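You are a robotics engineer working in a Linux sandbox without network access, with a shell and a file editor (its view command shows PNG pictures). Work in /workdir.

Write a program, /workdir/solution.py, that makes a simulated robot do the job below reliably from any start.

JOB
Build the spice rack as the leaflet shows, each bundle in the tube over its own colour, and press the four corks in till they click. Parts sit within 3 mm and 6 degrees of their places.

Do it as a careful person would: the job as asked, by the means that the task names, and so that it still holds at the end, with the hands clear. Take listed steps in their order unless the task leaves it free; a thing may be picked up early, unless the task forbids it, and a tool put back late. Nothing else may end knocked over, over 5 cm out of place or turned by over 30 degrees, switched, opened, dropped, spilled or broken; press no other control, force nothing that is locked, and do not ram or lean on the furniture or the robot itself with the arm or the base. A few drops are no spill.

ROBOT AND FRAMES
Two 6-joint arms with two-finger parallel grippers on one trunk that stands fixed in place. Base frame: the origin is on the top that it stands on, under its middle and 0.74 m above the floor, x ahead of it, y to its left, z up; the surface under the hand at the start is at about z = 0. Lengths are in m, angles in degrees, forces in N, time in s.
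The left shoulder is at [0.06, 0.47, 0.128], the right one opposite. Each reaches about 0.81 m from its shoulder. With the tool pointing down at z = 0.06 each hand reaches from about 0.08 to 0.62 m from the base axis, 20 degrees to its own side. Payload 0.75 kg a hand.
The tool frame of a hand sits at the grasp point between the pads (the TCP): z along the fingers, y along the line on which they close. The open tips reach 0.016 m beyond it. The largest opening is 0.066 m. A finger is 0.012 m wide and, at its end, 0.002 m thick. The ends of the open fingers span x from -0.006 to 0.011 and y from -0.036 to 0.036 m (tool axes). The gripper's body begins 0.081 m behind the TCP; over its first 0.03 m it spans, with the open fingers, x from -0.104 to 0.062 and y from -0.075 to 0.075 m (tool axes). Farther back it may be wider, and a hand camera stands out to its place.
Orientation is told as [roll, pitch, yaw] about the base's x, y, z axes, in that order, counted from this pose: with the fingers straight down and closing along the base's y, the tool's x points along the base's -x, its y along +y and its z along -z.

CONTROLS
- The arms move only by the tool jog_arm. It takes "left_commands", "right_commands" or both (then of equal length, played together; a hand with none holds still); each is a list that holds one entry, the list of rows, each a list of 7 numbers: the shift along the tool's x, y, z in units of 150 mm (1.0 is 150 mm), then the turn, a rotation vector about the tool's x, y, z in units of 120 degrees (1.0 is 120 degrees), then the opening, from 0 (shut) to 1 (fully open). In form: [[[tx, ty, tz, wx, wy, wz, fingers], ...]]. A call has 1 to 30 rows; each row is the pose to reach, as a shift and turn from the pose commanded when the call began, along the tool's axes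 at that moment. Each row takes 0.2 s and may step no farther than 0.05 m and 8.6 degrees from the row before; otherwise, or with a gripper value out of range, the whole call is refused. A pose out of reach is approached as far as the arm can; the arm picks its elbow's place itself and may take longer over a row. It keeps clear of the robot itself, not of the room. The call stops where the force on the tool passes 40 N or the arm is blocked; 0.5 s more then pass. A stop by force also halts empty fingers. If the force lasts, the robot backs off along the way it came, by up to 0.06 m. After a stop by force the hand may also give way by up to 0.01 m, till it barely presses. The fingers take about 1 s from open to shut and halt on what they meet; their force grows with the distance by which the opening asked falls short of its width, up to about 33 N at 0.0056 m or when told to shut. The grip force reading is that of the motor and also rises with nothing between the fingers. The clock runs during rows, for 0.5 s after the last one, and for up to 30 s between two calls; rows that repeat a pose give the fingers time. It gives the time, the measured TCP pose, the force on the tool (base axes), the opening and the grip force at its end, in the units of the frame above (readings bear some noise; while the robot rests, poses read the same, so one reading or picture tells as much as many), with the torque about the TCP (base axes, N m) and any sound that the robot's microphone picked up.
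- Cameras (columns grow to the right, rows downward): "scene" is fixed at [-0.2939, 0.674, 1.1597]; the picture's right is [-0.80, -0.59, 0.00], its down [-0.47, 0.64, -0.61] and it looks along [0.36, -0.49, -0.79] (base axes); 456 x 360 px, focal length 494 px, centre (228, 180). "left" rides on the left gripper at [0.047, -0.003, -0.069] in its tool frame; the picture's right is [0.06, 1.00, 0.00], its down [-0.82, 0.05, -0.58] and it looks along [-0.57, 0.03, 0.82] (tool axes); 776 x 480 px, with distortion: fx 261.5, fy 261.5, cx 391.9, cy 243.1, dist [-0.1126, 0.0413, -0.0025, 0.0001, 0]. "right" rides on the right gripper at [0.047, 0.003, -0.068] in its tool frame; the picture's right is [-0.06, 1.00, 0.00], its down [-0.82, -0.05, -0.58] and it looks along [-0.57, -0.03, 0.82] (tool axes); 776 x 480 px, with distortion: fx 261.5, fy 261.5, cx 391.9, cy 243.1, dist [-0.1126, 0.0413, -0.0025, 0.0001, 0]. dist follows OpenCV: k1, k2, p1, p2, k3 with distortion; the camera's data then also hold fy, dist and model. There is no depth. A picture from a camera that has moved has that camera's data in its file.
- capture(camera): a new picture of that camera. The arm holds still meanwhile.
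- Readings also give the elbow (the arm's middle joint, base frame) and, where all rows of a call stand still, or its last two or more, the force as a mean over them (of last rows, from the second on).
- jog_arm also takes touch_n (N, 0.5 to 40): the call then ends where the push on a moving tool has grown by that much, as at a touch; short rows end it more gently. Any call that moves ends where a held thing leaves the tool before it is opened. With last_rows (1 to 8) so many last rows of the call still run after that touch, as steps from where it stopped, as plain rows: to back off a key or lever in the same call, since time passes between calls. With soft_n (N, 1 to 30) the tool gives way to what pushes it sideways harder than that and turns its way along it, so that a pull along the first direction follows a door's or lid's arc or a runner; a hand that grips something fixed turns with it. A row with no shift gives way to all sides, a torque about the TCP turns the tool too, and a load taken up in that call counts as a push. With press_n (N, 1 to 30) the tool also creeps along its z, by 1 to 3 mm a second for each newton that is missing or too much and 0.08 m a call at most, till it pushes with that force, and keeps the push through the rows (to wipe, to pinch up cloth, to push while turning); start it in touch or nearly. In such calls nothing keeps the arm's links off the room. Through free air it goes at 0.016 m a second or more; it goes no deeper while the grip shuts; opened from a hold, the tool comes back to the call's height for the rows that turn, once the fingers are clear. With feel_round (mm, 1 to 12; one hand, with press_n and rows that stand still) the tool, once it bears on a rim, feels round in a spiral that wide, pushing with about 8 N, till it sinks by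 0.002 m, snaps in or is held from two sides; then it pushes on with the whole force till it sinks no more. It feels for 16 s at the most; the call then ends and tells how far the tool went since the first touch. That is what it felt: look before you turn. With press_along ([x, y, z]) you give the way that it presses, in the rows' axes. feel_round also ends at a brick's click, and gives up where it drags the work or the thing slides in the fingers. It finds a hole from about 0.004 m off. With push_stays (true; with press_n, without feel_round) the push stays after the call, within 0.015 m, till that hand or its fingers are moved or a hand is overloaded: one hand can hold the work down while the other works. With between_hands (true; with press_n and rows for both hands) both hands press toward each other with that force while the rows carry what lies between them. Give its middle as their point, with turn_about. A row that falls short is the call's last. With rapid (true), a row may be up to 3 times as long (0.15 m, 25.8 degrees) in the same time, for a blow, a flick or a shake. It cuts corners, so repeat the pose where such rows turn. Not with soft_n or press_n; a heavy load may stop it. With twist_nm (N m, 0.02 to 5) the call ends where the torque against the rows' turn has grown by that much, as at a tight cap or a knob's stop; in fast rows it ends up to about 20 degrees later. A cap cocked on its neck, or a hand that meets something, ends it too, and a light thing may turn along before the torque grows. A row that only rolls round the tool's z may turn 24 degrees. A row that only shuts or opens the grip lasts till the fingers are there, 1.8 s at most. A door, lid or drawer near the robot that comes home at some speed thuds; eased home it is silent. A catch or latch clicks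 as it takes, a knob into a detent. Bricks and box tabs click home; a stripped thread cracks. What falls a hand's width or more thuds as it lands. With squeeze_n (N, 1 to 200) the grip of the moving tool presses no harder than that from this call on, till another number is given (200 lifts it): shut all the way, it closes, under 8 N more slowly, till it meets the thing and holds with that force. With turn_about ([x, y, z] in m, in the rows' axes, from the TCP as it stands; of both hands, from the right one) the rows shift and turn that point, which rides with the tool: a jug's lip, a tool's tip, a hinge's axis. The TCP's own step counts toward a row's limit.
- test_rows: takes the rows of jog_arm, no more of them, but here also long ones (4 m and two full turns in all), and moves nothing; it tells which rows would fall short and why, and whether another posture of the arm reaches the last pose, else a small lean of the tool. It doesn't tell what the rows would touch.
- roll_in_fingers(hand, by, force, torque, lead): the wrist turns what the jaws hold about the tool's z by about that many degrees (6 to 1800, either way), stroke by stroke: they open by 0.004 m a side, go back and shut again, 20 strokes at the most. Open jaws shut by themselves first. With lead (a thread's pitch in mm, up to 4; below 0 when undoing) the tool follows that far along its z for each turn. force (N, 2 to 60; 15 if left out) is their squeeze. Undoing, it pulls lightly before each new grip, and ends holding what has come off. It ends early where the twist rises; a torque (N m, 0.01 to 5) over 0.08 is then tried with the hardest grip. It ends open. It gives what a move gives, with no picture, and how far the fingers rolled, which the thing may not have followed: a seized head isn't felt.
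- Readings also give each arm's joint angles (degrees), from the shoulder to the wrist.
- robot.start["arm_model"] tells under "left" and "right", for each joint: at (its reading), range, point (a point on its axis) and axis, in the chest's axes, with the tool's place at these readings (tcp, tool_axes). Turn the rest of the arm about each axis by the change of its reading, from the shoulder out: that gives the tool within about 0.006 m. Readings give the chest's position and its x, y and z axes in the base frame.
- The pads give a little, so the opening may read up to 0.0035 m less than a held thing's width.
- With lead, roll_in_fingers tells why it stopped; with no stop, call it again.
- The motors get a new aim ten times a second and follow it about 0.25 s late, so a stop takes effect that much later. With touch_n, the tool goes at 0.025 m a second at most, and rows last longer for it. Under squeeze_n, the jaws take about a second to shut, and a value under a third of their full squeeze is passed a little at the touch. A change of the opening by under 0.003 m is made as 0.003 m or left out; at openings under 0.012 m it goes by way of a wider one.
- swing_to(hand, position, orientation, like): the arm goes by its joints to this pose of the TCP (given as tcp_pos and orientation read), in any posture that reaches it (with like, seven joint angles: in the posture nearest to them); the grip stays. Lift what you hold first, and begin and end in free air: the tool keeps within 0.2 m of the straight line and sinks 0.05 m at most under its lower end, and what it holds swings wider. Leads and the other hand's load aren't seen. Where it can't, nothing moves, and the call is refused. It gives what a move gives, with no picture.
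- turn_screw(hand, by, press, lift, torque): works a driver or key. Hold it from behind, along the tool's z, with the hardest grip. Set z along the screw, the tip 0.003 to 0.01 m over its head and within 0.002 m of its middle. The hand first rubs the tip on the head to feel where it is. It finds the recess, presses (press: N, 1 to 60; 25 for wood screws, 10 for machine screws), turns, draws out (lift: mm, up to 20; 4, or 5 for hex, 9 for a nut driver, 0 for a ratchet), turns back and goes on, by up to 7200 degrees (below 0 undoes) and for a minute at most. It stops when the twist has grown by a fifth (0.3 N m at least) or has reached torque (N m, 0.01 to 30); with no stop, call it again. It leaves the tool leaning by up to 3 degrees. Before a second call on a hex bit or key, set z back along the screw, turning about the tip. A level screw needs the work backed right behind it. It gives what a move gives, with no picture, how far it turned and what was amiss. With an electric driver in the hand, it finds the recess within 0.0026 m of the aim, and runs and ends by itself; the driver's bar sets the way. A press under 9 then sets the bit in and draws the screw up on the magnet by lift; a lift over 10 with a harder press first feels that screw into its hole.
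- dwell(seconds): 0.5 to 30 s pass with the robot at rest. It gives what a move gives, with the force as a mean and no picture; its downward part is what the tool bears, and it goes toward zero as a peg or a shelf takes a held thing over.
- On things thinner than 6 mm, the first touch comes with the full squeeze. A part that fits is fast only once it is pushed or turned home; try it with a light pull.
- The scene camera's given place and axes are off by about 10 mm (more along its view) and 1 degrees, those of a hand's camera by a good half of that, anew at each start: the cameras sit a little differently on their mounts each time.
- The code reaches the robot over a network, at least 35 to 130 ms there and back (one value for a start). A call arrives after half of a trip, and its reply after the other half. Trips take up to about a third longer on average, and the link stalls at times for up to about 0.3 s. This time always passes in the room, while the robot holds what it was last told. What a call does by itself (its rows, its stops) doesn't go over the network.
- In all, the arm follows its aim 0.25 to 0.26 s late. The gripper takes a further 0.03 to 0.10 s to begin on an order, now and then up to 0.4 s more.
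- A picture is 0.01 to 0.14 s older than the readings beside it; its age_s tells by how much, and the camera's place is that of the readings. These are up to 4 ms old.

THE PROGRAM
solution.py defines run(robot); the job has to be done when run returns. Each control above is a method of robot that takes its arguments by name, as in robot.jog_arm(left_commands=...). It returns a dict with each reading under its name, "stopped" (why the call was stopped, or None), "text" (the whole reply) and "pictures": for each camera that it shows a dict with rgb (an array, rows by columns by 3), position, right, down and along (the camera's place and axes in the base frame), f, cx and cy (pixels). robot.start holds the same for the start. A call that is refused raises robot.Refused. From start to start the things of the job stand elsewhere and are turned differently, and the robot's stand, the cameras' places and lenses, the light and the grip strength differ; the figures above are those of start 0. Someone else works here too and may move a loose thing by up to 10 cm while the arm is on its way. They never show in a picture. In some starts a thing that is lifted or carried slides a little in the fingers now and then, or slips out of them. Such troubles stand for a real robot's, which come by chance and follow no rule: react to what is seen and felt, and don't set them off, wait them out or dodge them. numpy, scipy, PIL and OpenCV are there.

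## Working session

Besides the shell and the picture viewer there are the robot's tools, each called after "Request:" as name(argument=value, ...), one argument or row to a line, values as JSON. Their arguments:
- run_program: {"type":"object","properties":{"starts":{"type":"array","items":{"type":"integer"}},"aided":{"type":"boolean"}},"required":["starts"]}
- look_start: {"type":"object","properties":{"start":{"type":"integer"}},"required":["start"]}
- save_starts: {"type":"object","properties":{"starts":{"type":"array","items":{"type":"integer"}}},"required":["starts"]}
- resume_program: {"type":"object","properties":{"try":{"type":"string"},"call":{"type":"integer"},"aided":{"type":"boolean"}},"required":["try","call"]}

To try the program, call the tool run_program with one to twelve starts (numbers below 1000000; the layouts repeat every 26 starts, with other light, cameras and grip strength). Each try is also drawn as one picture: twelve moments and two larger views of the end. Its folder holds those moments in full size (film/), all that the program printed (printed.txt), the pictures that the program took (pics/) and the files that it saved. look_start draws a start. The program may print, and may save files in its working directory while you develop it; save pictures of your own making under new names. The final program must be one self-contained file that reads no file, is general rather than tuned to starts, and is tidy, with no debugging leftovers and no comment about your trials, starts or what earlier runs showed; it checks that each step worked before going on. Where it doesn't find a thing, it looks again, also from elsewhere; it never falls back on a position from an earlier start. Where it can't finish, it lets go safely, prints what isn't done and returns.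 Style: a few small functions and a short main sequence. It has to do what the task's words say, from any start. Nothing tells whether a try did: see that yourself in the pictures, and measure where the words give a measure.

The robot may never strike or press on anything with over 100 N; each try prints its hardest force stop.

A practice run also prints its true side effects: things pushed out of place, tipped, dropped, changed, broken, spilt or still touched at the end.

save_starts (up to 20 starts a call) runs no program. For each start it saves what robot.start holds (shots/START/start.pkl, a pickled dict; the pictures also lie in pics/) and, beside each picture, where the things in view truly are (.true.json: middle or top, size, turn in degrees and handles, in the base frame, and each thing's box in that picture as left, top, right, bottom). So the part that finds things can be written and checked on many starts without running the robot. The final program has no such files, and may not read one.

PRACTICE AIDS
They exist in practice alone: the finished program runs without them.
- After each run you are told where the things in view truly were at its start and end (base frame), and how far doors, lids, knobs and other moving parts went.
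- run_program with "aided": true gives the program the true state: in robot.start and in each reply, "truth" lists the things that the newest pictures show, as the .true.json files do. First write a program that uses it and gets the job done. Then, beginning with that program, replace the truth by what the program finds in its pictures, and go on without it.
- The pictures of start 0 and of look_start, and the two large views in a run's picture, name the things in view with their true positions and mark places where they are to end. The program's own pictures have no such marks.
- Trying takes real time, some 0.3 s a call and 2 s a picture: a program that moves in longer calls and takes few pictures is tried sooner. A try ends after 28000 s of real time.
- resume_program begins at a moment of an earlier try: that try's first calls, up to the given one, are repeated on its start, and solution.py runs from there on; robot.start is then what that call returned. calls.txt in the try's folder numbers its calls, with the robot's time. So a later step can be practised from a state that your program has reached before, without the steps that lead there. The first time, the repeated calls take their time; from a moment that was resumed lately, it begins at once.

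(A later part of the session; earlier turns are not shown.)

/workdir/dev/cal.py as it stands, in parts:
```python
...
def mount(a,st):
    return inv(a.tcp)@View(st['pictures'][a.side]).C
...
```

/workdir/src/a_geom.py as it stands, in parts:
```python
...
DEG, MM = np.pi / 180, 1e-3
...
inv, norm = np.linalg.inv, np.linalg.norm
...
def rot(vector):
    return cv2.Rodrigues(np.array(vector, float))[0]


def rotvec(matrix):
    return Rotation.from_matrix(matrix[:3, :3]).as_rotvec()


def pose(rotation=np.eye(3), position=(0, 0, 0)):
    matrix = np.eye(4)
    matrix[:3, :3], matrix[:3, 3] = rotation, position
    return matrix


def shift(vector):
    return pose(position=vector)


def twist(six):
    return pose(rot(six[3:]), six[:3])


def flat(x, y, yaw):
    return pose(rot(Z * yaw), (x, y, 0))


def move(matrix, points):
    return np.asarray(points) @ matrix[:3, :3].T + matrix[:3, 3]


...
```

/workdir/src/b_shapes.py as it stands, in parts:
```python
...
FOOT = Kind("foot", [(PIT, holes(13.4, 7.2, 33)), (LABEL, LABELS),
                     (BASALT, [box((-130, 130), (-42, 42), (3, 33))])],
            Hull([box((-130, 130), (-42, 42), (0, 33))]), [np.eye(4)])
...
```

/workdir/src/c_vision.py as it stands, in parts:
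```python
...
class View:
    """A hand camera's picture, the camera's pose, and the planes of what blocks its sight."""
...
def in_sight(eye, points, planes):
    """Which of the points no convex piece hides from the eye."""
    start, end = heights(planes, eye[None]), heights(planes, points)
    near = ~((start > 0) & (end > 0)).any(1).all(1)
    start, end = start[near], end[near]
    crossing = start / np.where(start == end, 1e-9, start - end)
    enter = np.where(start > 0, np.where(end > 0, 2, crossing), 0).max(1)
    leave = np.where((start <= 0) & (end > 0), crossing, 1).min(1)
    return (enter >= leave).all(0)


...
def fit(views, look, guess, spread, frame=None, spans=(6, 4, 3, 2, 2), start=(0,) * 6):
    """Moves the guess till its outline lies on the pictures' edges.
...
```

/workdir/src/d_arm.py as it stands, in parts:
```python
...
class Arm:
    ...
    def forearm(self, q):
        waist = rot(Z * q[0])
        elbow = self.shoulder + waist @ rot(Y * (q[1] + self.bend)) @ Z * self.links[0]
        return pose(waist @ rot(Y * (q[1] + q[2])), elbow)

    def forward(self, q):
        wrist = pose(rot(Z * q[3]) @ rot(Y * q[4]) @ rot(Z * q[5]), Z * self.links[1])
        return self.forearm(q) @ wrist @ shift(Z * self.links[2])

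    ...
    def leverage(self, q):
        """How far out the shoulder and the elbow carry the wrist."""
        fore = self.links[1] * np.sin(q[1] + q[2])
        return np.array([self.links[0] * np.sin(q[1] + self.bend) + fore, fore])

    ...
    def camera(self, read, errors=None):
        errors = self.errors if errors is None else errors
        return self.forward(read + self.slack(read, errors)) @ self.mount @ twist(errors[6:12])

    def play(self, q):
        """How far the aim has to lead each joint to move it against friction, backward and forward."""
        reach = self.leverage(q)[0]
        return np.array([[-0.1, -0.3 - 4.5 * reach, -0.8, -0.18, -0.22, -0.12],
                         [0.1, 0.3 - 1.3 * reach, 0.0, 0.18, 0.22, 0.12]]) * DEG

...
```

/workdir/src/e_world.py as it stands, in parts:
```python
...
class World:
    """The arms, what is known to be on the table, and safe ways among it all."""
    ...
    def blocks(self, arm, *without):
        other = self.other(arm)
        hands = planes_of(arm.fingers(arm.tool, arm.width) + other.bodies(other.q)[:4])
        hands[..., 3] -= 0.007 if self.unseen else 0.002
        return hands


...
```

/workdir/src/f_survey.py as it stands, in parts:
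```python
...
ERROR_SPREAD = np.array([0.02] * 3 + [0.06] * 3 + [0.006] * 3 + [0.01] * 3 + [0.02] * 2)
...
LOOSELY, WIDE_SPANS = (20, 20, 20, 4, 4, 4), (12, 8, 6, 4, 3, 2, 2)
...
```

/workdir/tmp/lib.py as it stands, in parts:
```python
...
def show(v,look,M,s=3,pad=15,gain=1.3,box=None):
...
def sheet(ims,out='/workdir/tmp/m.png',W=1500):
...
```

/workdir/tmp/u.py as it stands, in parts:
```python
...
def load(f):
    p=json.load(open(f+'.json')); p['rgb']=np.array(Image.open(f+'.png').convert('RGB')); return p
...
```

```bash
cd /workdir && python - <<'E'
s=open('src/c_vision.py').read()
s=s.replace("near = ~((start > 0) & (end > 0)).any(1).all(1)","near = ~((start > 0) & (end > 0)).any(1).all(1) & (start > 0).any((1, 2))")
open('src/c_vision.py','w').write(s)
E
cat >> tmp/lib.py <<'E'
class FakeRobot:
    class Refused(Exception): pass
    def __init__(s,start): s.start=start
def restore(world,l):
    for a,r,w in zip(world.arms,l['read'],l['w']): a.read=r; a.width=w
    arm=[a for a in world.arms if a.side==l['side']][0]
    return arm,View(l['pic'],arm.camera(arm.read),world.blocks(arm),arm.table_colour)
E
cat > tmp/a.py <<'E'
from lib import *
for f in sorted(glob.glob('/workdir/runs/016*/log.pkl')):
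    st,F,err,LOG=pickle.load(open(f,'rb')); w=World(FakeRobot(st))
    for a,e in zip(w.arms,err): a.errors=e
    out=[]
    for l in LOG:
        arm,v=restore(w,l); r=fit([v],FOOT.look,F,LOOSELY,spans=WIDE_SPANS)
        if r.score>.7 and l['tag']!='survey': out.append((l['side'],arm.read,l['lead'],v.camera,tuple(r))); 
        print(l['tag'],l['side'][0],round(r.score,2),(r.pose-F)[:3,3]*1000,rotvec(r.pose@inv(F))/DEG,[t['centre'] for t in l['truth'] if 'foot' in t['name']],(arm.read/DEG).round())
    pickle.dump((st,F,err,out),open(f.split('/')[3]+'.pkl','wb'))
E
cd tmp; python a.py | cut -c1-150 | sed -n 1,70p
```

```text
cal l 0.95 [ 0.14 -0.12  0.23] [-0.02  0.25 -0.11] [[0.336, 0.052, 0.017]] [-66.  29.  50.   0. 101. -66.]
cal l 0.96 [-0.15  0.5  -0.37] [-0.01  0.06  0.23] [[0.336, 0.052, 0.017]] [-55.  12.  81.   0.  75.   0.]
cal l 0.98 [ 0.14 -0.16  0.32] [-0.06  0.01 -0.06] [[0.336, 0.052, 0.017]] [-67.  10.  98.  24.  56. -57.]
cal l 0.96 [-0.03  0.07  0.05] [-0.03  0.05 -0.06] [[0.336, 0.052, 0.017]] [-44.  11.  98. -23.  56.  59.]
cal l 0.93 [ 0.05 -0.04 -0.03] [0.07 0.01 0.02] [[0.336, 0.052, 0.017]] [-56.  -6. 126.  -1.  19.   5.]
cal l 0.95 [-0.05 -0.3   0.22] [-0.28  0.08 -0.21] [[0.336, 0.052, 0.017]] [-63.  28.  64.  13.  89. -85.]
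cal l 0.92 [ 0.05 -0.18  0.12] [-0.41 -0.12 -0.13] [[0.336, 0.052, 0.017]] [-62.  34.  49.   8. 100.  78.]
cal l 0.98 [-0.18 -0.05  0.05] [-0.01  0.27  0.05] [[0.336, 0.052, 0.017]] [-84.  16. 105.  56.  62.  75.]
cal l 0.99 [-0.13  0.09  0.26] [-0.02  0.23 -0.1 ] [[0.336, 0.052, 0.017]] [-63.   7. 100.  13.  54. 150.]
cal r 0.93 [ 0.18  0.22 -0.28] [ 0.4  -0.06 -0.03] [[0.336, 0.052, 0.017]] [61. 34. 47.  0. 87. -0.]
cal r 0.99 [-0.19  0.26  0.09] [0.2  0.21 0.05] [[0.336, 0.052, 0.017]] [ 70.  27.  72. -17.  63.  53.]
cal r 0.88 [-0.21 -0.09 -0.03] [ 0.08  0.03 -0.06] [[0.336, 0.052, 0.017]] [ 52.  27.  72.  24.  63. -49.]
cal r 0.9 [ 0.23 -0.02  0.02] [-0.03  0.01  0.  ] [[0.336, 0.052, 0.017]] [ 61.   9. 108.   4.  21.   1.]
cal r 0.93 [-0.08  0.03  0.04] [ 0.06 -0.06  0.02] [[0.336, 0.052, 0.017]] [  67.   23.   76.   -8.   60. -148.]
more l 0.97 [ 0.25 -0.18  0.48] [ 0.01 -0.06  0.03] [[0.336, 0.052, 0.017]] [-46.   5.  86. -12.  76.  -5.]
more l 0.93 [-0.08 -0.5   0.39] [ 0.1  0.  -0. ] [[0.336, 0.052, 0.017]] [-48.  -6. 123. -27.  28.  22.]
more l 0.99 [ 0.12 -0.18 -0.26] [-0.15 -0.12 -0.  ] [[0.336, 0.052, 0.017]] [-41.  47.  37. -25. 108.   6.]
more l 0.97 [-0.57 -0.41 -0.71] [-0.2  -0.19 -0.13] [[0.336, 0.052, 0.017]] [ -17.   20.   97.  -57.   80. -129.]
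more l 0.94 [ 0.14 -0.28  0.01] [-0.33 -0.1  -0.07] [[0.336, 0.052, 0.017]] [-64.  28.  54.  12.  97. 100.]
more l 0.88 [-1.91  1.3  -3.19] [1.43 1.5  0.08] [[0.336, 0.052, 0.017]] [ -51.   51.   23.   -8.  118. -123.]
more l 0.85 [-0.07  0.16 -0.29] [-0.2   0.19  0.11] [[0.336, 0.052, 0.017]] [-72.  34.  45.  23. 104. 135.]
more l 0.97 [ 0.27 -0.32  0.65] [ 0.06 -0.1  -0.07] [[0.336, 0.052, 0.017]] [ -51.   -5.  106.  -10.   54. -112.]
more l 0.94 [ 0.07 -0.35 -0.06] [-0.23 -0.1  -0.04] [[0.336, 0.052, 0.017]] [-50.  46.  32.  -8. 112. -41.]
more l 1.0 [-0.34 -0.24 -0.37] [-0.22 -0.08 -0.18] [[0.336, 0.052, 0.017]] [ -30.   23.   82.  -41.   81. -159.]
more l 0.94 [-1.   -0.31 -0.54] [ 0.13  0.03 -0.01] [[0.336, 0.052, 0.017]] [-16.   5. 122. -68.  66. -17.]
more l 0.96 [ 0.08 -0.65  0.13] [-0.01 -0.03  0.01] [[0.336, 0.052, 0.017]] [-56.   6.  88.   0.  71. -24.]
more l 0.98 [-0.07  0.21  0.64] [ 0.34 -0.01  0.06] [[0.336, 0.052, 0.017]] [ -62.    3.  112.   16.   40. -155.]
more l 0.95 [ 0.26 -0.25  0.22] [-0.09  0.06 -0.07] [[0.336, 0.052, 0.017]] [-58.  17.  79.   2.  74.  49.]
more l 0.94 [ 0.18 -0.54 -0.01] [-0.12  0.02 -0.19] [[0.336, 0.052, 0.017]] [-55.  21.  57.  -3.  97. -97.]
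more l 1.0 [-0.43 -0.24  0.3 ] [ 0.18  0.06 -0.09] [[0.336, 0.052, 0.017]] [ -40.    6.  106.  -34.   53. -146.]
more l 0.94 [0.68 0.02 0.61] [ 0.19  0.1  -0.01] [[0.336, 0.052, 0.017]] [-92.  -2. 135.  81.  53. -44.]
more l 0.96 [ 0.04 -0.17  0.36] [-0.25  0.11  0.  ] [[0.336, 0.052, 0.017]] [-77.  26.  72.  32.  86.  72.]
more l 0.89 [ 0.12 -0.39 -0.16] [-0.4  -0.06 -0.12] [[0.336, 0.052, 0.017]] [ -64.   38.   44.   12.  105. -109.]
more l 0.93 [ 0.08 -0.18  0.06] [ 0.06 -0.02  0.01] [[0.336, 0.052, 0.017]] [-55.   1. 119.  -0.  23. -20.]
more l 0.99 [-0.63 -0.03  0.02] [ 0.04 -0.07 -0.08] [[0.336, 0.052, 0.017]] [-49.  -0. 118. -20.  31. -82.]
more l 0.99 [ 0.2  -0.48 -0.3 ] [-0.29  0.09 -0.12] [[0.336, 0.052, 0.017]] [-83.  36.  59.  39. 100. -57.]
more l 0.89 [-0.15 -0.11 -0.23] [-0.45 -0.1  -0.04] [[0.336, 0.052, 0.017]] [-54.  26.  55.  -3.  96. 141.]
more l 0.95 [-0.37 -0.26 -0.56] [-0.32  0.09 -0.26] [[0.336, 0.052, 0.017]] [-28.  27.  88. -51.  78. 119.]
more r 0.96 [-0.19 -1.74 -4.68] [-0.53  0.43 -0.02] [[0.336, 0.052, 0.017]] [  65.   -9.  147. -165.   25.    0.]
more r 0.97 [-2.27 -0.21 -1.73] [-0.03  0.29  0.16] [[0.336, 0.052, 0.017]] [  42.    3.  120. -103.  -34.  -86.]
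more r 0.93 [ 1.19 -0.62  0.08] [ 0.22 -0.22  0.01] [[0.336, 0.052, 0.017]] [  62.   42.   39.    2.   91. -153.]
more r 0.97 [0.07 0.27 0.6 ] [ 0.38 -0.09  0.08] [[0.336, 0.052, 0.017]] [ 53.  46.  37.  18.  92. 105.]
more r 0.98 [0.1  0.1  0.27] [ 0.32  0.05 -0.04] [[0.336, 0.052, 0.017]] [ 62.  34.  57.   2.  74. -65.]
more r 0.97 [-0.72 -0.56 -1.26] [-0.1   0.32  0.17] [[0.336, 0.052, 0.017]] [ 71.  13. 114. -70.  18. -76.]
more r 0.92 [0.69 0.17 0.37] [ 0.38 -0.35 -0.03] [[0.336, 0.052, 0.017]] [ 47.  54.  21.  28. 102.  61.]
more r 0.98 [ 0.16  0.39 -0.07] [0.54 0.21 0.1 ] [[0.336, 0.052, 0.017]] [ 74.  36.  49. -18.  87.  92.]
more r 0.94 [ 0.12 -0.09 -0.04] [0.47 0.36 0.22] [[0.336, 0.052, 0.017]] [ 82.  40.  53. -34.  86. 168.]
more r 0.99 [ 0.28  0.11 -0.5 ] [ 0.34  0.27 -0.04] [[0.336, 0.052, 0.017]] [  52.   19.   84.   24.   54. -141.]
more r 0.88 [ 0.47  0.24 -0.55] [ 0.27  0.1  -0.05] [[0.336, 0.052, 0.017]] [51. 19. 80. 22. 60. 53.]
more r 0.92 [-0.26  0.02  0.25] [0.33 0.04 0.06] [[0.336, 0.052, 0.017]] [  62.   43.   39.    3.   89. -106.]
more r 0.98 [ 1.32 -0.7  -0.91] [-0.12 -0.01 -0.11] [[0.336, 0.052, 0.017]] [ 45.   9. 110.  57.  35.  80.]
more r 0.94 [ 0.71 -0.46 -0.3 ] [-0.04 -0.02 -0.08] [[0.336, 0.052, 0.017]] [ 51.  13.  98.  34.  40. 121.]
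more r 0.96 [ 0.48  1.27 -1.4 ] [ 0.41  0.1  -0.12] [[0.336, 0.052, 0.017]] [ 62.  -6. 120.  -5.  20. -82.]
more r 0.89 [ 2.19 -1.83 -1.36] [-0.36 -0.08 -0.14] [[0.336, 0.052, 0.017]] [ 76.  -7. 139.  64. -24. 105.]
more r 0.92 [0.44 0.51 0.63] [-0.1  -0.17  0.01] [[0.336, 0.052, 0.017]] [ 57.  45.  22.   9. 105.  -3.]
more r 0.96 [ 0.    0.53 -0.11] [0.45 0.39 0.08] [[0.336, 0.052, 0.017]] [ 70.  37.  41. -11.  93.  58.]
more r 0.91 [ 0.6  -0.34  0.23] [ 0.03 -0.08 -0.03] [[0.336, 0.052, 0.017]] [ 54.  27.  65.  16.  72. 132.]
more r 0.96 [ 0.28  0.55 -0.42] [ 0.14 -0.   -0.13] [[0.336, 0.052, 0.017]] [ 54.  12.  81.  14.  63. -25.]
more r 0.96 [-0.04 -0.13 -0.21] [0.29 0.21 0.03] [[0.336, 0.052, 0.017]] [  72.   28.   63.  -16.   75. -148.]
more r 0.98 [ 0.15  1.06 -0.32] [0.27 0.08 0.13] [[0.336, 0.052, 0.017]] [ 61.  12.  81.   2.  61. -66.]
more r 0.92 [-0.55  0.24 -0.89] [0.33 0.44 0.14] [[0.336, 0.052, 0.017]] [  80.   15.   80.  -27.   66. -137.]
more r 0.86 [ 0.47  0.11 -0.37] [0.11 0.14 0.04] [[0.336, 0.052, 0.017]] [ 60.   6.  99.   7.  40. 150.]
survey l 0.98 [-0.43 -0.6   0.89] [ 0.12  0.51 -0.24] [[0.336, 0.052, 0.017]] [-68.   3.  88.   0.  90. -65.]
survey l 0.98 [-0.7   0.05  0.15] [ 0.01  0.24 -0.16] [[0.336, 0.052, 0.017]] [-48.  22.  61.   0.  98. -46.]
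survey l 1.0 [-0.79 -0.88 -0.41] [-0.4   0.15 -0.08] [[0.336, 0.052, 0.017]] [-19.  17.  68.   0.  95. -17.]
survey l 1.0 [-0.27 -1.21 -0.13] [ 0.21 -0.01 -0.01] [[0.336, 0.052, 0.017]] [-23. -11. 103.   0.  88. -20.]
survey l 0.0 [0. 0. 0.] [0. 0. 0.] [[0.336, 0.052, 0.017]] [-32. -37. 124.   0.  94. -29.]
survey r 0.97 [-0.1  -0.74  0.1 ] [ 0.36  0.04 -0.09] [[0.336, 0.052, 0.017]] [68.  3. 88.  3. 89. 70.]
survey r 0.98 [ 0.37  0.68 -1.04] [ 0.68 -0.15 -0.13] [[0.336, 0.052, 0.017]] [48. 22. 61.  3. 97. 51.]
survey r 0.0 [0. 0. 0.] [0. 0. 0.] [[0.336, 0.052, 0.017]] [19. 17. 68.  3. 94. 22.]
```

```bash
cd /workdir && cat > tmp/b.py <<'E'
from lib import *
def grav(a,q):
    T=a.forward(q); Fr=a.forearm(q); wr=T[:3,3]-T[:3,2]*a.links[2]; com=move(T,[-.0,0,-.11])
    ax3=Fr[:3,2]; ax4=Fr[:3,:3]@rot(Z*q[3])@Y; ax1=Fr[:3,1]
    t=lambda ax,p,c:ax@np.cross(c-p,-Z)
    lv=a.leverage(q)
    return np.array([lv[0],lv[1],t(ax1,wr,com),t(ax3,wr,com),t(ax4,wr,com),T[2,1],lv[0]-lv[1]])
def cam(a,r,lead,p,terms):
    q=r+p[:6]; k=12; g=grav(a,r); pre=np.eye(4); sh=np.zeros(3); post=np.eye(4)
    for t in terms:
        if t=='sag': q=q+np.r_[0,p[k]*g[0],p[k+1]*g[1],0,0,0]; k+=2
        if t=='sag2': q=q+np.r_[0,p[k]*(g[0]+.4*g[6]+.7*g[2]),p[k+1]*(g[1]+.7*g[2]),0,0,0]; k+=2
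        if t=='wsag': q=q+np.r_[0,0,0,p[k]*g[3]*5,p[k+1]*g[4]*5,0]; k+=2
        if t=='wsign': q=q+np.r_[0,0,0,p[k]*np.tanh(g[3]*100),p[k+1]*np.tanh(g[4]*100),p[k+2]*np.tanh(g[5]*5)]*.3; k+=3
        if t=='lash': q=q+p[k:k+6]*np.sign(lead-a.play(r).mean(0))*.3; k+=6
        if t=='scale': q=q+p[k:k+6]*r*.5; k+=6
        if t=='tilt': pre=shift(a.shoulder)@twist(np.r_[p[k:k+3]*.2,p[k+3:k+5],0])@shift(-a.shoulder); k+=5
        if t=='ecc': q=q+(p[k:k+6]*np.sin(r)+p[k+6:k+12]*np.cos(r))*.5; k+=12
        if t=='len':
            sh=(a.forearm(q)[:3,3]-a.shoulder)*p[k]*.3+a.forearm(q)[:3,2]*p[k+1]*.1; k+=2
    return pre@shift(sh)@a.forward(q)@a.mount@twist(p[6:12])
N=dict(sag=2,sag2=2,wsag=2,wsign=3,lash=6,scale=6,tilt=5,len=2,ecc=12)
for f in sorted(glob.glob('016*.pkl')):
    st,F,err,out=pickle.load(open(f,'rb')); w=World(FakeRobot(st))
    for a in w.arms:
        o=[s for s in out if s[0]==a.side and s[4][1]>.85]; W=[inv(np.linalg.cholesky(4*s[4][2]+np.diag([2e-4]*3+[1e-3]*3)**2)) for s in o]
        for terms in [[],['sag'],['sag2'],['sag2','wsag'],['sag2','wsign'],['sag2','lash'],['sag2','scale'],['sag2','tilt'],['sag2','len'],['sag2','ecc']]:
            n=12+sum(N[t] for t in terms); sp=np.r_[ERROR_SPREAD[:12],[.02]*(n-12)]
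            def res(x,raw=False):
                G=shift(F[:3,3])@flat(*x[:3])@pose(F[:3,:3]); r=[]
                for (sd,rd,ld,C,(M,_,_)),ww in zip(o,W):
                    E=C@inv(cam(a,rd,ld,x[3:],terms))@G; e=np.r_[(E-M)[:3,3],rotvec(E@inv(M))]; r.append(e if raw else ww@e)
                return np.array(r) if raw else np.r_[x[3:]/sp,np.ravel(r)]
            s=least_squares(res,np.r_[0,0,0,err[w.arms.index(a)][:12],np.zeros(n-12)],x_scale=1e-3,loss='soft_l1',f_scale=2,ftol=1e-4)
            e=res(s.x,True); print(f[4:11],a.side[0],terms,len(o),'cost',round(s.cost),'mm',(e[:,:3]**2).mean(0)**.5*1000,'deg',(e[:,3:]**2).mean(0)**.5/DEG,s.x[15:]/DEG)
E
cd tmp; time python b.py | cut -c1-210
```

```text
start17 l [] 33 cost 61 mm [0.35 0.33 0.54] deg [0.33 0.29 0.09] []
start17 l ['sag'] 33 cost 59 mm [0.36 0.33 0.54] deg [0.33 0.29 0.09] [-0.07 -0.64]
start17 l ['sag2'] 33 cost 60 mm [0.36 0.33 0.53] deg [0.33 0.29 0.09] [-0.1 -0.4]
start17 l ['sag2', 'wsag'] 33 cost 57 mm [0.36 0.33 0.53] deg [0.33 0.29 0.09] [-0.17 -0.56 -0.23 -0.12]
start17 l ['sag2', 'wsign'] 33 cost 58 mm [0.36 0.32 0.52] deg [0.32 0.29 0.09] [-0.1  -0.09 -0.06 -0.07 -0.07]
start17 l ['sag2', 'lash'] 33 cost 53 mm [0.37 0.3  0.54] deg [0.32 0.29 0.09] [-0.11 -0.04  0.02  0.05  0.08  0.05  0.07  0.08]
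start17 l ['sag2', 'scale'] 33 cost 54 mm [0.35 0.34 0.53] deg [0.33 0.28 0.09] [ 0.12 -0.06  0.11  0.21  0.4   0.14  0.29  0.03]
start17 l ['sag2', 'tilt'] 33 cost 50 mm [0.35 0.33 0.52] deg [0.32 0.27 0.09] [-0.23 -0.41 -0.    0.   -0.02 -0.09 -0.28]
start17 l ['sag2', 'len'] 33 cost 59 mm [0.35 0.33 0.55] deg [0.34 0.28 0.09] [-0.46 -0.66  0.57 -0.03]
start17 l ['sag2', 'ecc'] 33 cost 50 mm [0.36 0.35 0.55] deg [0.33 0.28 0.09] [ 0.75 -0.14  0.21 -0.36 -0.26  0.13  0.28  0.09 -0.05 -0.08 -0.35  0.15 -0.17  0.07]
start17 r [] 29 cost 53 mm [0.33 0.3  0.28] deg [0.19 0.16 0.06] []
start17 r ['sag'] 29 cost 49 mm [0.31 0.31 0.3 ] deg [0.19 0.16 0.06] [-0.07 -0.71]
start17 r ['sag2'] 29 cost 51 mm [0.32 0.32 0.31] deg [0.19 0.16 0.06] [-0.14 -0.42]
start17 r ['sag2', 'wsag'] 29 cost 47 mm [0.29 0.3  0.28] deg [0.2  0.15 0.07] [-0.19 -0.05 -0.43 -0.03]
start17 r ['sag2', 'wsign'] 29 cost 47 mm [0.3  0.29 0.29] deg [0.19 0.15 0.06] [-0.19 -0.23 -0.16 -0.09  0.14]
start17 r ['sag2', 'lash'] 29 cost 43 mm [0.29 0.31 0.29] deg [0.19 0.15 0.06] [-0.07 -0.41  0.03 -0.01  0.04  0.1   0.07  0.17]
start17 r ['sag2', 'scale'] 29 cost 43 mm [0.31 0.27 0.27] deg [0.18 0.16 0.06] [ 0.17 -0.34  0.22  0.09  0.28  0.04 -0.01  0.04]
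start17 r ['sag2', 'tilt'] 29 cost 41 mm [0.32 0.31 0.28] deg [0.16 0.13 0.06] [-0.04 -0.43 -0.    0.   -0.57  0.42 -0.28]
start17 r ['sag2', 'len'] 29 cost 45 mm [0.32 0.26 0.29] deg [0.16 0.16 0.06] [-0.06 -0.36  1.28  1.31]
start17 r ['sag2', 'ecc'] 29 cost 39 mm [0.28 0.25 0.26] deg [0.17 0.16 0.06] [ 0.42  0.81  0.14  0.23 -0.12 -0.   -0.2   0.09 -0.2   0.26 -0.44 -0.   -0.25 -0.05]
start21 l [] 26 cost 110 mm [0.68 1.15 0.7 ] deg [0.89 0.21 0.18] []
start21 l ['sag'] 26 cost 110 mm [0.68 1.14 0.7 ] deg [0.89 0.21 0.18] [ 0.03 -0.19]
start21 l ['sag2'] 26 cost 110 mm [0.68 1.15 0.7 ] deg [0.89 0.21 0.18] [-0.01 -0.12]
start21 l ['sag2', 'wsag'] 26 cost 104 mm [0.76 1.11 0.76] deg [0.87 0.21 0.17] [0.24 0.44 0.57 0.24]
start21 l ['sag2', 'wsign'] 26 cost 98 mm [0.74 1.07 0.75] deg [0.85 0.19 0.17] [ 0.04 -0.46  0.26  0.22  0.31]
start21 l ['sag2', 'lash'] 26 cost 90 mm [0.68 1.   0.71] deg [0.87 0.21 0.14] [-0.39 -0.7  -0.06  0.01 -0.2  -0.15 -0.23 -0.22]
start21 l ['sag2', 'scale'] 26 cost 97 mm [0.7  1.1  0.75] deg [0.86 0.21 0.17] [ 0.09  0.32 -0.28 -0.45 -0.31 -0.26 -0.32 -0.13]
start21 l ['sag2', 'tilt'] 26 cost 98 mm [0.76 1.14 0.73] deg [0.86 0.14 0.18] [ 0.22 -0.2  -0.    0.   -0.76 -0.05 -0.14]
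start21 l ['sag2', 'len'] 26 cost 110 mm [0.67 1.14 0.68] deg [0.89 0.2  0.18] [ 0.09 -0.09  0.34  0.39]
start21 l ['sag2', 'ecc'] 26 cost 93 mm [0.67 1.06 0.72] deg [0.88 0.2  0.16] [ 0.11  0.01 -0.2  -0.59 -0.36 -0.13  0.64 -0.13 -0.22  0.5   0.25  0.11  0.55 -0.22]
start21 r [] 13 cost 37 mm [0.45 0.54 0.56] deg [0.56 0.24 0.13] []
start21 r ['sag'] 13 cost 37 mm [0.44 0.53 0.58] deg [0.56 0.24 0.13] [ 0.37 -0.6 ]
start21 r ['sag2'] 13 cost 37 mm [0.45 0.53 0.57] deg [0.57 0.24 0.13] [ 0.28 -0.3 ]
start21 r ['sag2', 'wsag'] 13 cost 35 mm [0.44 0.55 0.58] deg [0.54 0.23 0.13] [ 0.26 -1.25  0.32  0.72]
start21 r ['sag2', 'wsign'] 13 cost 34 mm [0.43 0.55 0.56] deg [0.56 0.23 0.12] [ 0.27 -0.46  0.11  0.65 -0.49]
start21 r ['sag2', 'lash'] 13 cost 24 mm [0.39 0.48 0.55] deg [0.52 0.22 0.09] [ 0.55 -0.56 -0.03 -0.08 -0.06 -0.18 -0.05 -0.38]
start21 r ['sag2', 'scale'] 13 cost 29 mm [0.46 0.49 0.55] deg [0.53 0.24 0.09] [ 0.05 -0.42  0.95  0.67  0.16 -0.14  0.2  -0.14]
start21 r ['sag2', 'tilt'] 13 cost 32 mm [0.43 0.55 0.56] deg [0.5  0.21 0.13] [ 0.48 -0.53  0.   -0.   -1.28  0.05  0.31]
start21 r ['sag2', 'len'] 13 cost 36 mm [0.44 0.52 0.55] deg [0.55 0.24 0.13] [ 0.06 -0.37  0.92  0.52]
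start21 r ['sag2', 'ecc'] 13 cost 23 mm [0.31 0.48 0.58] deg [0.51 0.23 0.1 ] [ 0.36 -0.04  1.21  0.49  0.05  0.1  -0.86 -0.44 -0.88  0.14 -0.07  1.32 -0.31 -0.11]
real	2m9.266s
user	2m3.850s
sys	0m0.067s
```

```bash
cd /workdir && cat > tmp/a.py <<'E'
from lib import *
f='/workdir/runs/016_start21/log.pkl'
st,F,err,LOG=pickle.load(open(f,'rb')); w=World(FakeRobot(st))
for a,e in zip(w.arms,err): a.errors=e
R=[]
for l in LOG:
    arm,v=restore(w,l); r=fit([v],FOOT.look,F,LOOSELY,spans=WIDE_SPANS)
    if r.score>.7: R.append((abs(rotvec(r.pose@inv(F))[0])/DEG,v,r))
R.sort(key=lambda r:-r[0]); print([(round(r[0],1),round(r[2].score,2)) for r in R])
sheet([show(v,FOOT.look,r.pose,s=2,gain=1.8) for _,v,r in R[:4]],W=1500)
E
cd tmp; python a.py
```

```text
[(np.float64(4.4), np.float64(0.87)), (np.float64(3.1), np.float64(0.81)), (np.float64(1.9), np.float64(0.85)), (np.float64(1.3), np.float64(0.94)), (np.float64(1.1), np.float64(0.76)), (np.float64(0.6), np.float64(0.8)), (np.float64(0.5), np.float64(0.78)), (np.float64(0.5), np.float64(0.98)), (np.float64(0.5), np.float64(0.79)), (np.float64(0.5), np.float64(0.88)), (np.float64(0.4), np.float64(0.87)), (np.float64(0.4), np.float64(0.95)), (np.float64(0.3), np.float64(0.92)), (np.float64(0.3), np.float64(0.87)), (np.float64(0.3), np.float64(0.92)), (np.float64(0.3), np.float64(0.91)), (np.float64(0.3), np.float64(0.76)), (np.float64(0.3), np.float64(0.91)), (np.float64(0.3), np.float64(0.89)), (np.float64(0.3), np.float64(0.89)), (np.float64(0.2), np.float64(0.83)), (np.float64(0.2), np.float64(0.98)), (np.float64(0.2), np.float64(0.9)), (np.float64(0.2), np.float64(0.89)), (np.float64(0.2), np.float64(0.89)), (np.float64(0.2), np.float64(0.82)), (np.float64(0.2), np.float64(0.9)), (np.float64(0.2), np.float64(0.91)), (np.float64(0.2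), np.float64(0.86)), (np.float64(0.2), np.float64(0.88)), (np.float64(0.2), np.float64(0.98)), (np.float64(0.2), np.float64(0.91)), (np.float64(0.2), np.float64(0.9)), (np.float64(0.2), np.float64(0.87)), (np.float64(0.2), np.float64(0.86)), (np.float64(0.1), np.float64(0.73)), (np.float64(0.1), np.float64(0.83)), (np.float64(0.1), np.float64(0.84)), (np.float64(0.1), np.float64(0.83)), (np.float64(0.1), np.float64(0.81)), (np.float64(0.1), np.float64(0.82)), (np.float64(0.1), np.float64(0.91)), (np.float64(0.1), np.float64(0.9)), (np.float64(0.1), np.float64(0.87)), (np.float64(0.1), np.float64(0.92)), (np.float64(0.1), np.float64(0.78)), (np.float64(0.1), np.float64(0.82)), (np.float64(0.1), np.float64(0.91)), (np.float64(0.1), np.float64(0.87)), (np.float64(0.1), np.float64(0.81)), (np.float64(0.1), np.float64(0.71)), (np.float64(0.1), np.float64(0.83)), (np.float64(0.1), np.float64(0.9)), (np.float64(0.1), np.float64(0.96)), (np.float64(0.1), np.float64(0.85)), (np.float64(0.1), np.float64(0.89)), (np.float64(0.1), np.float64(0.76)), (np.float64(0.0), np.float64(0.84)), (np.float64(0.0), np.float64(0.88)), (np.float64(0.0), np.float64(0.82)), (np.float64(0.0), np.float64(0.9)), (np.float64(0.0), np.float64(0.92)), (np.float64(0.0), np.float64(0.85)), (np.float64(0.0), np.float64(0.94)), (np.float64(0.0), np.float64(0.87)), (np.float64(0.0), np.float64(0.97))]
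```

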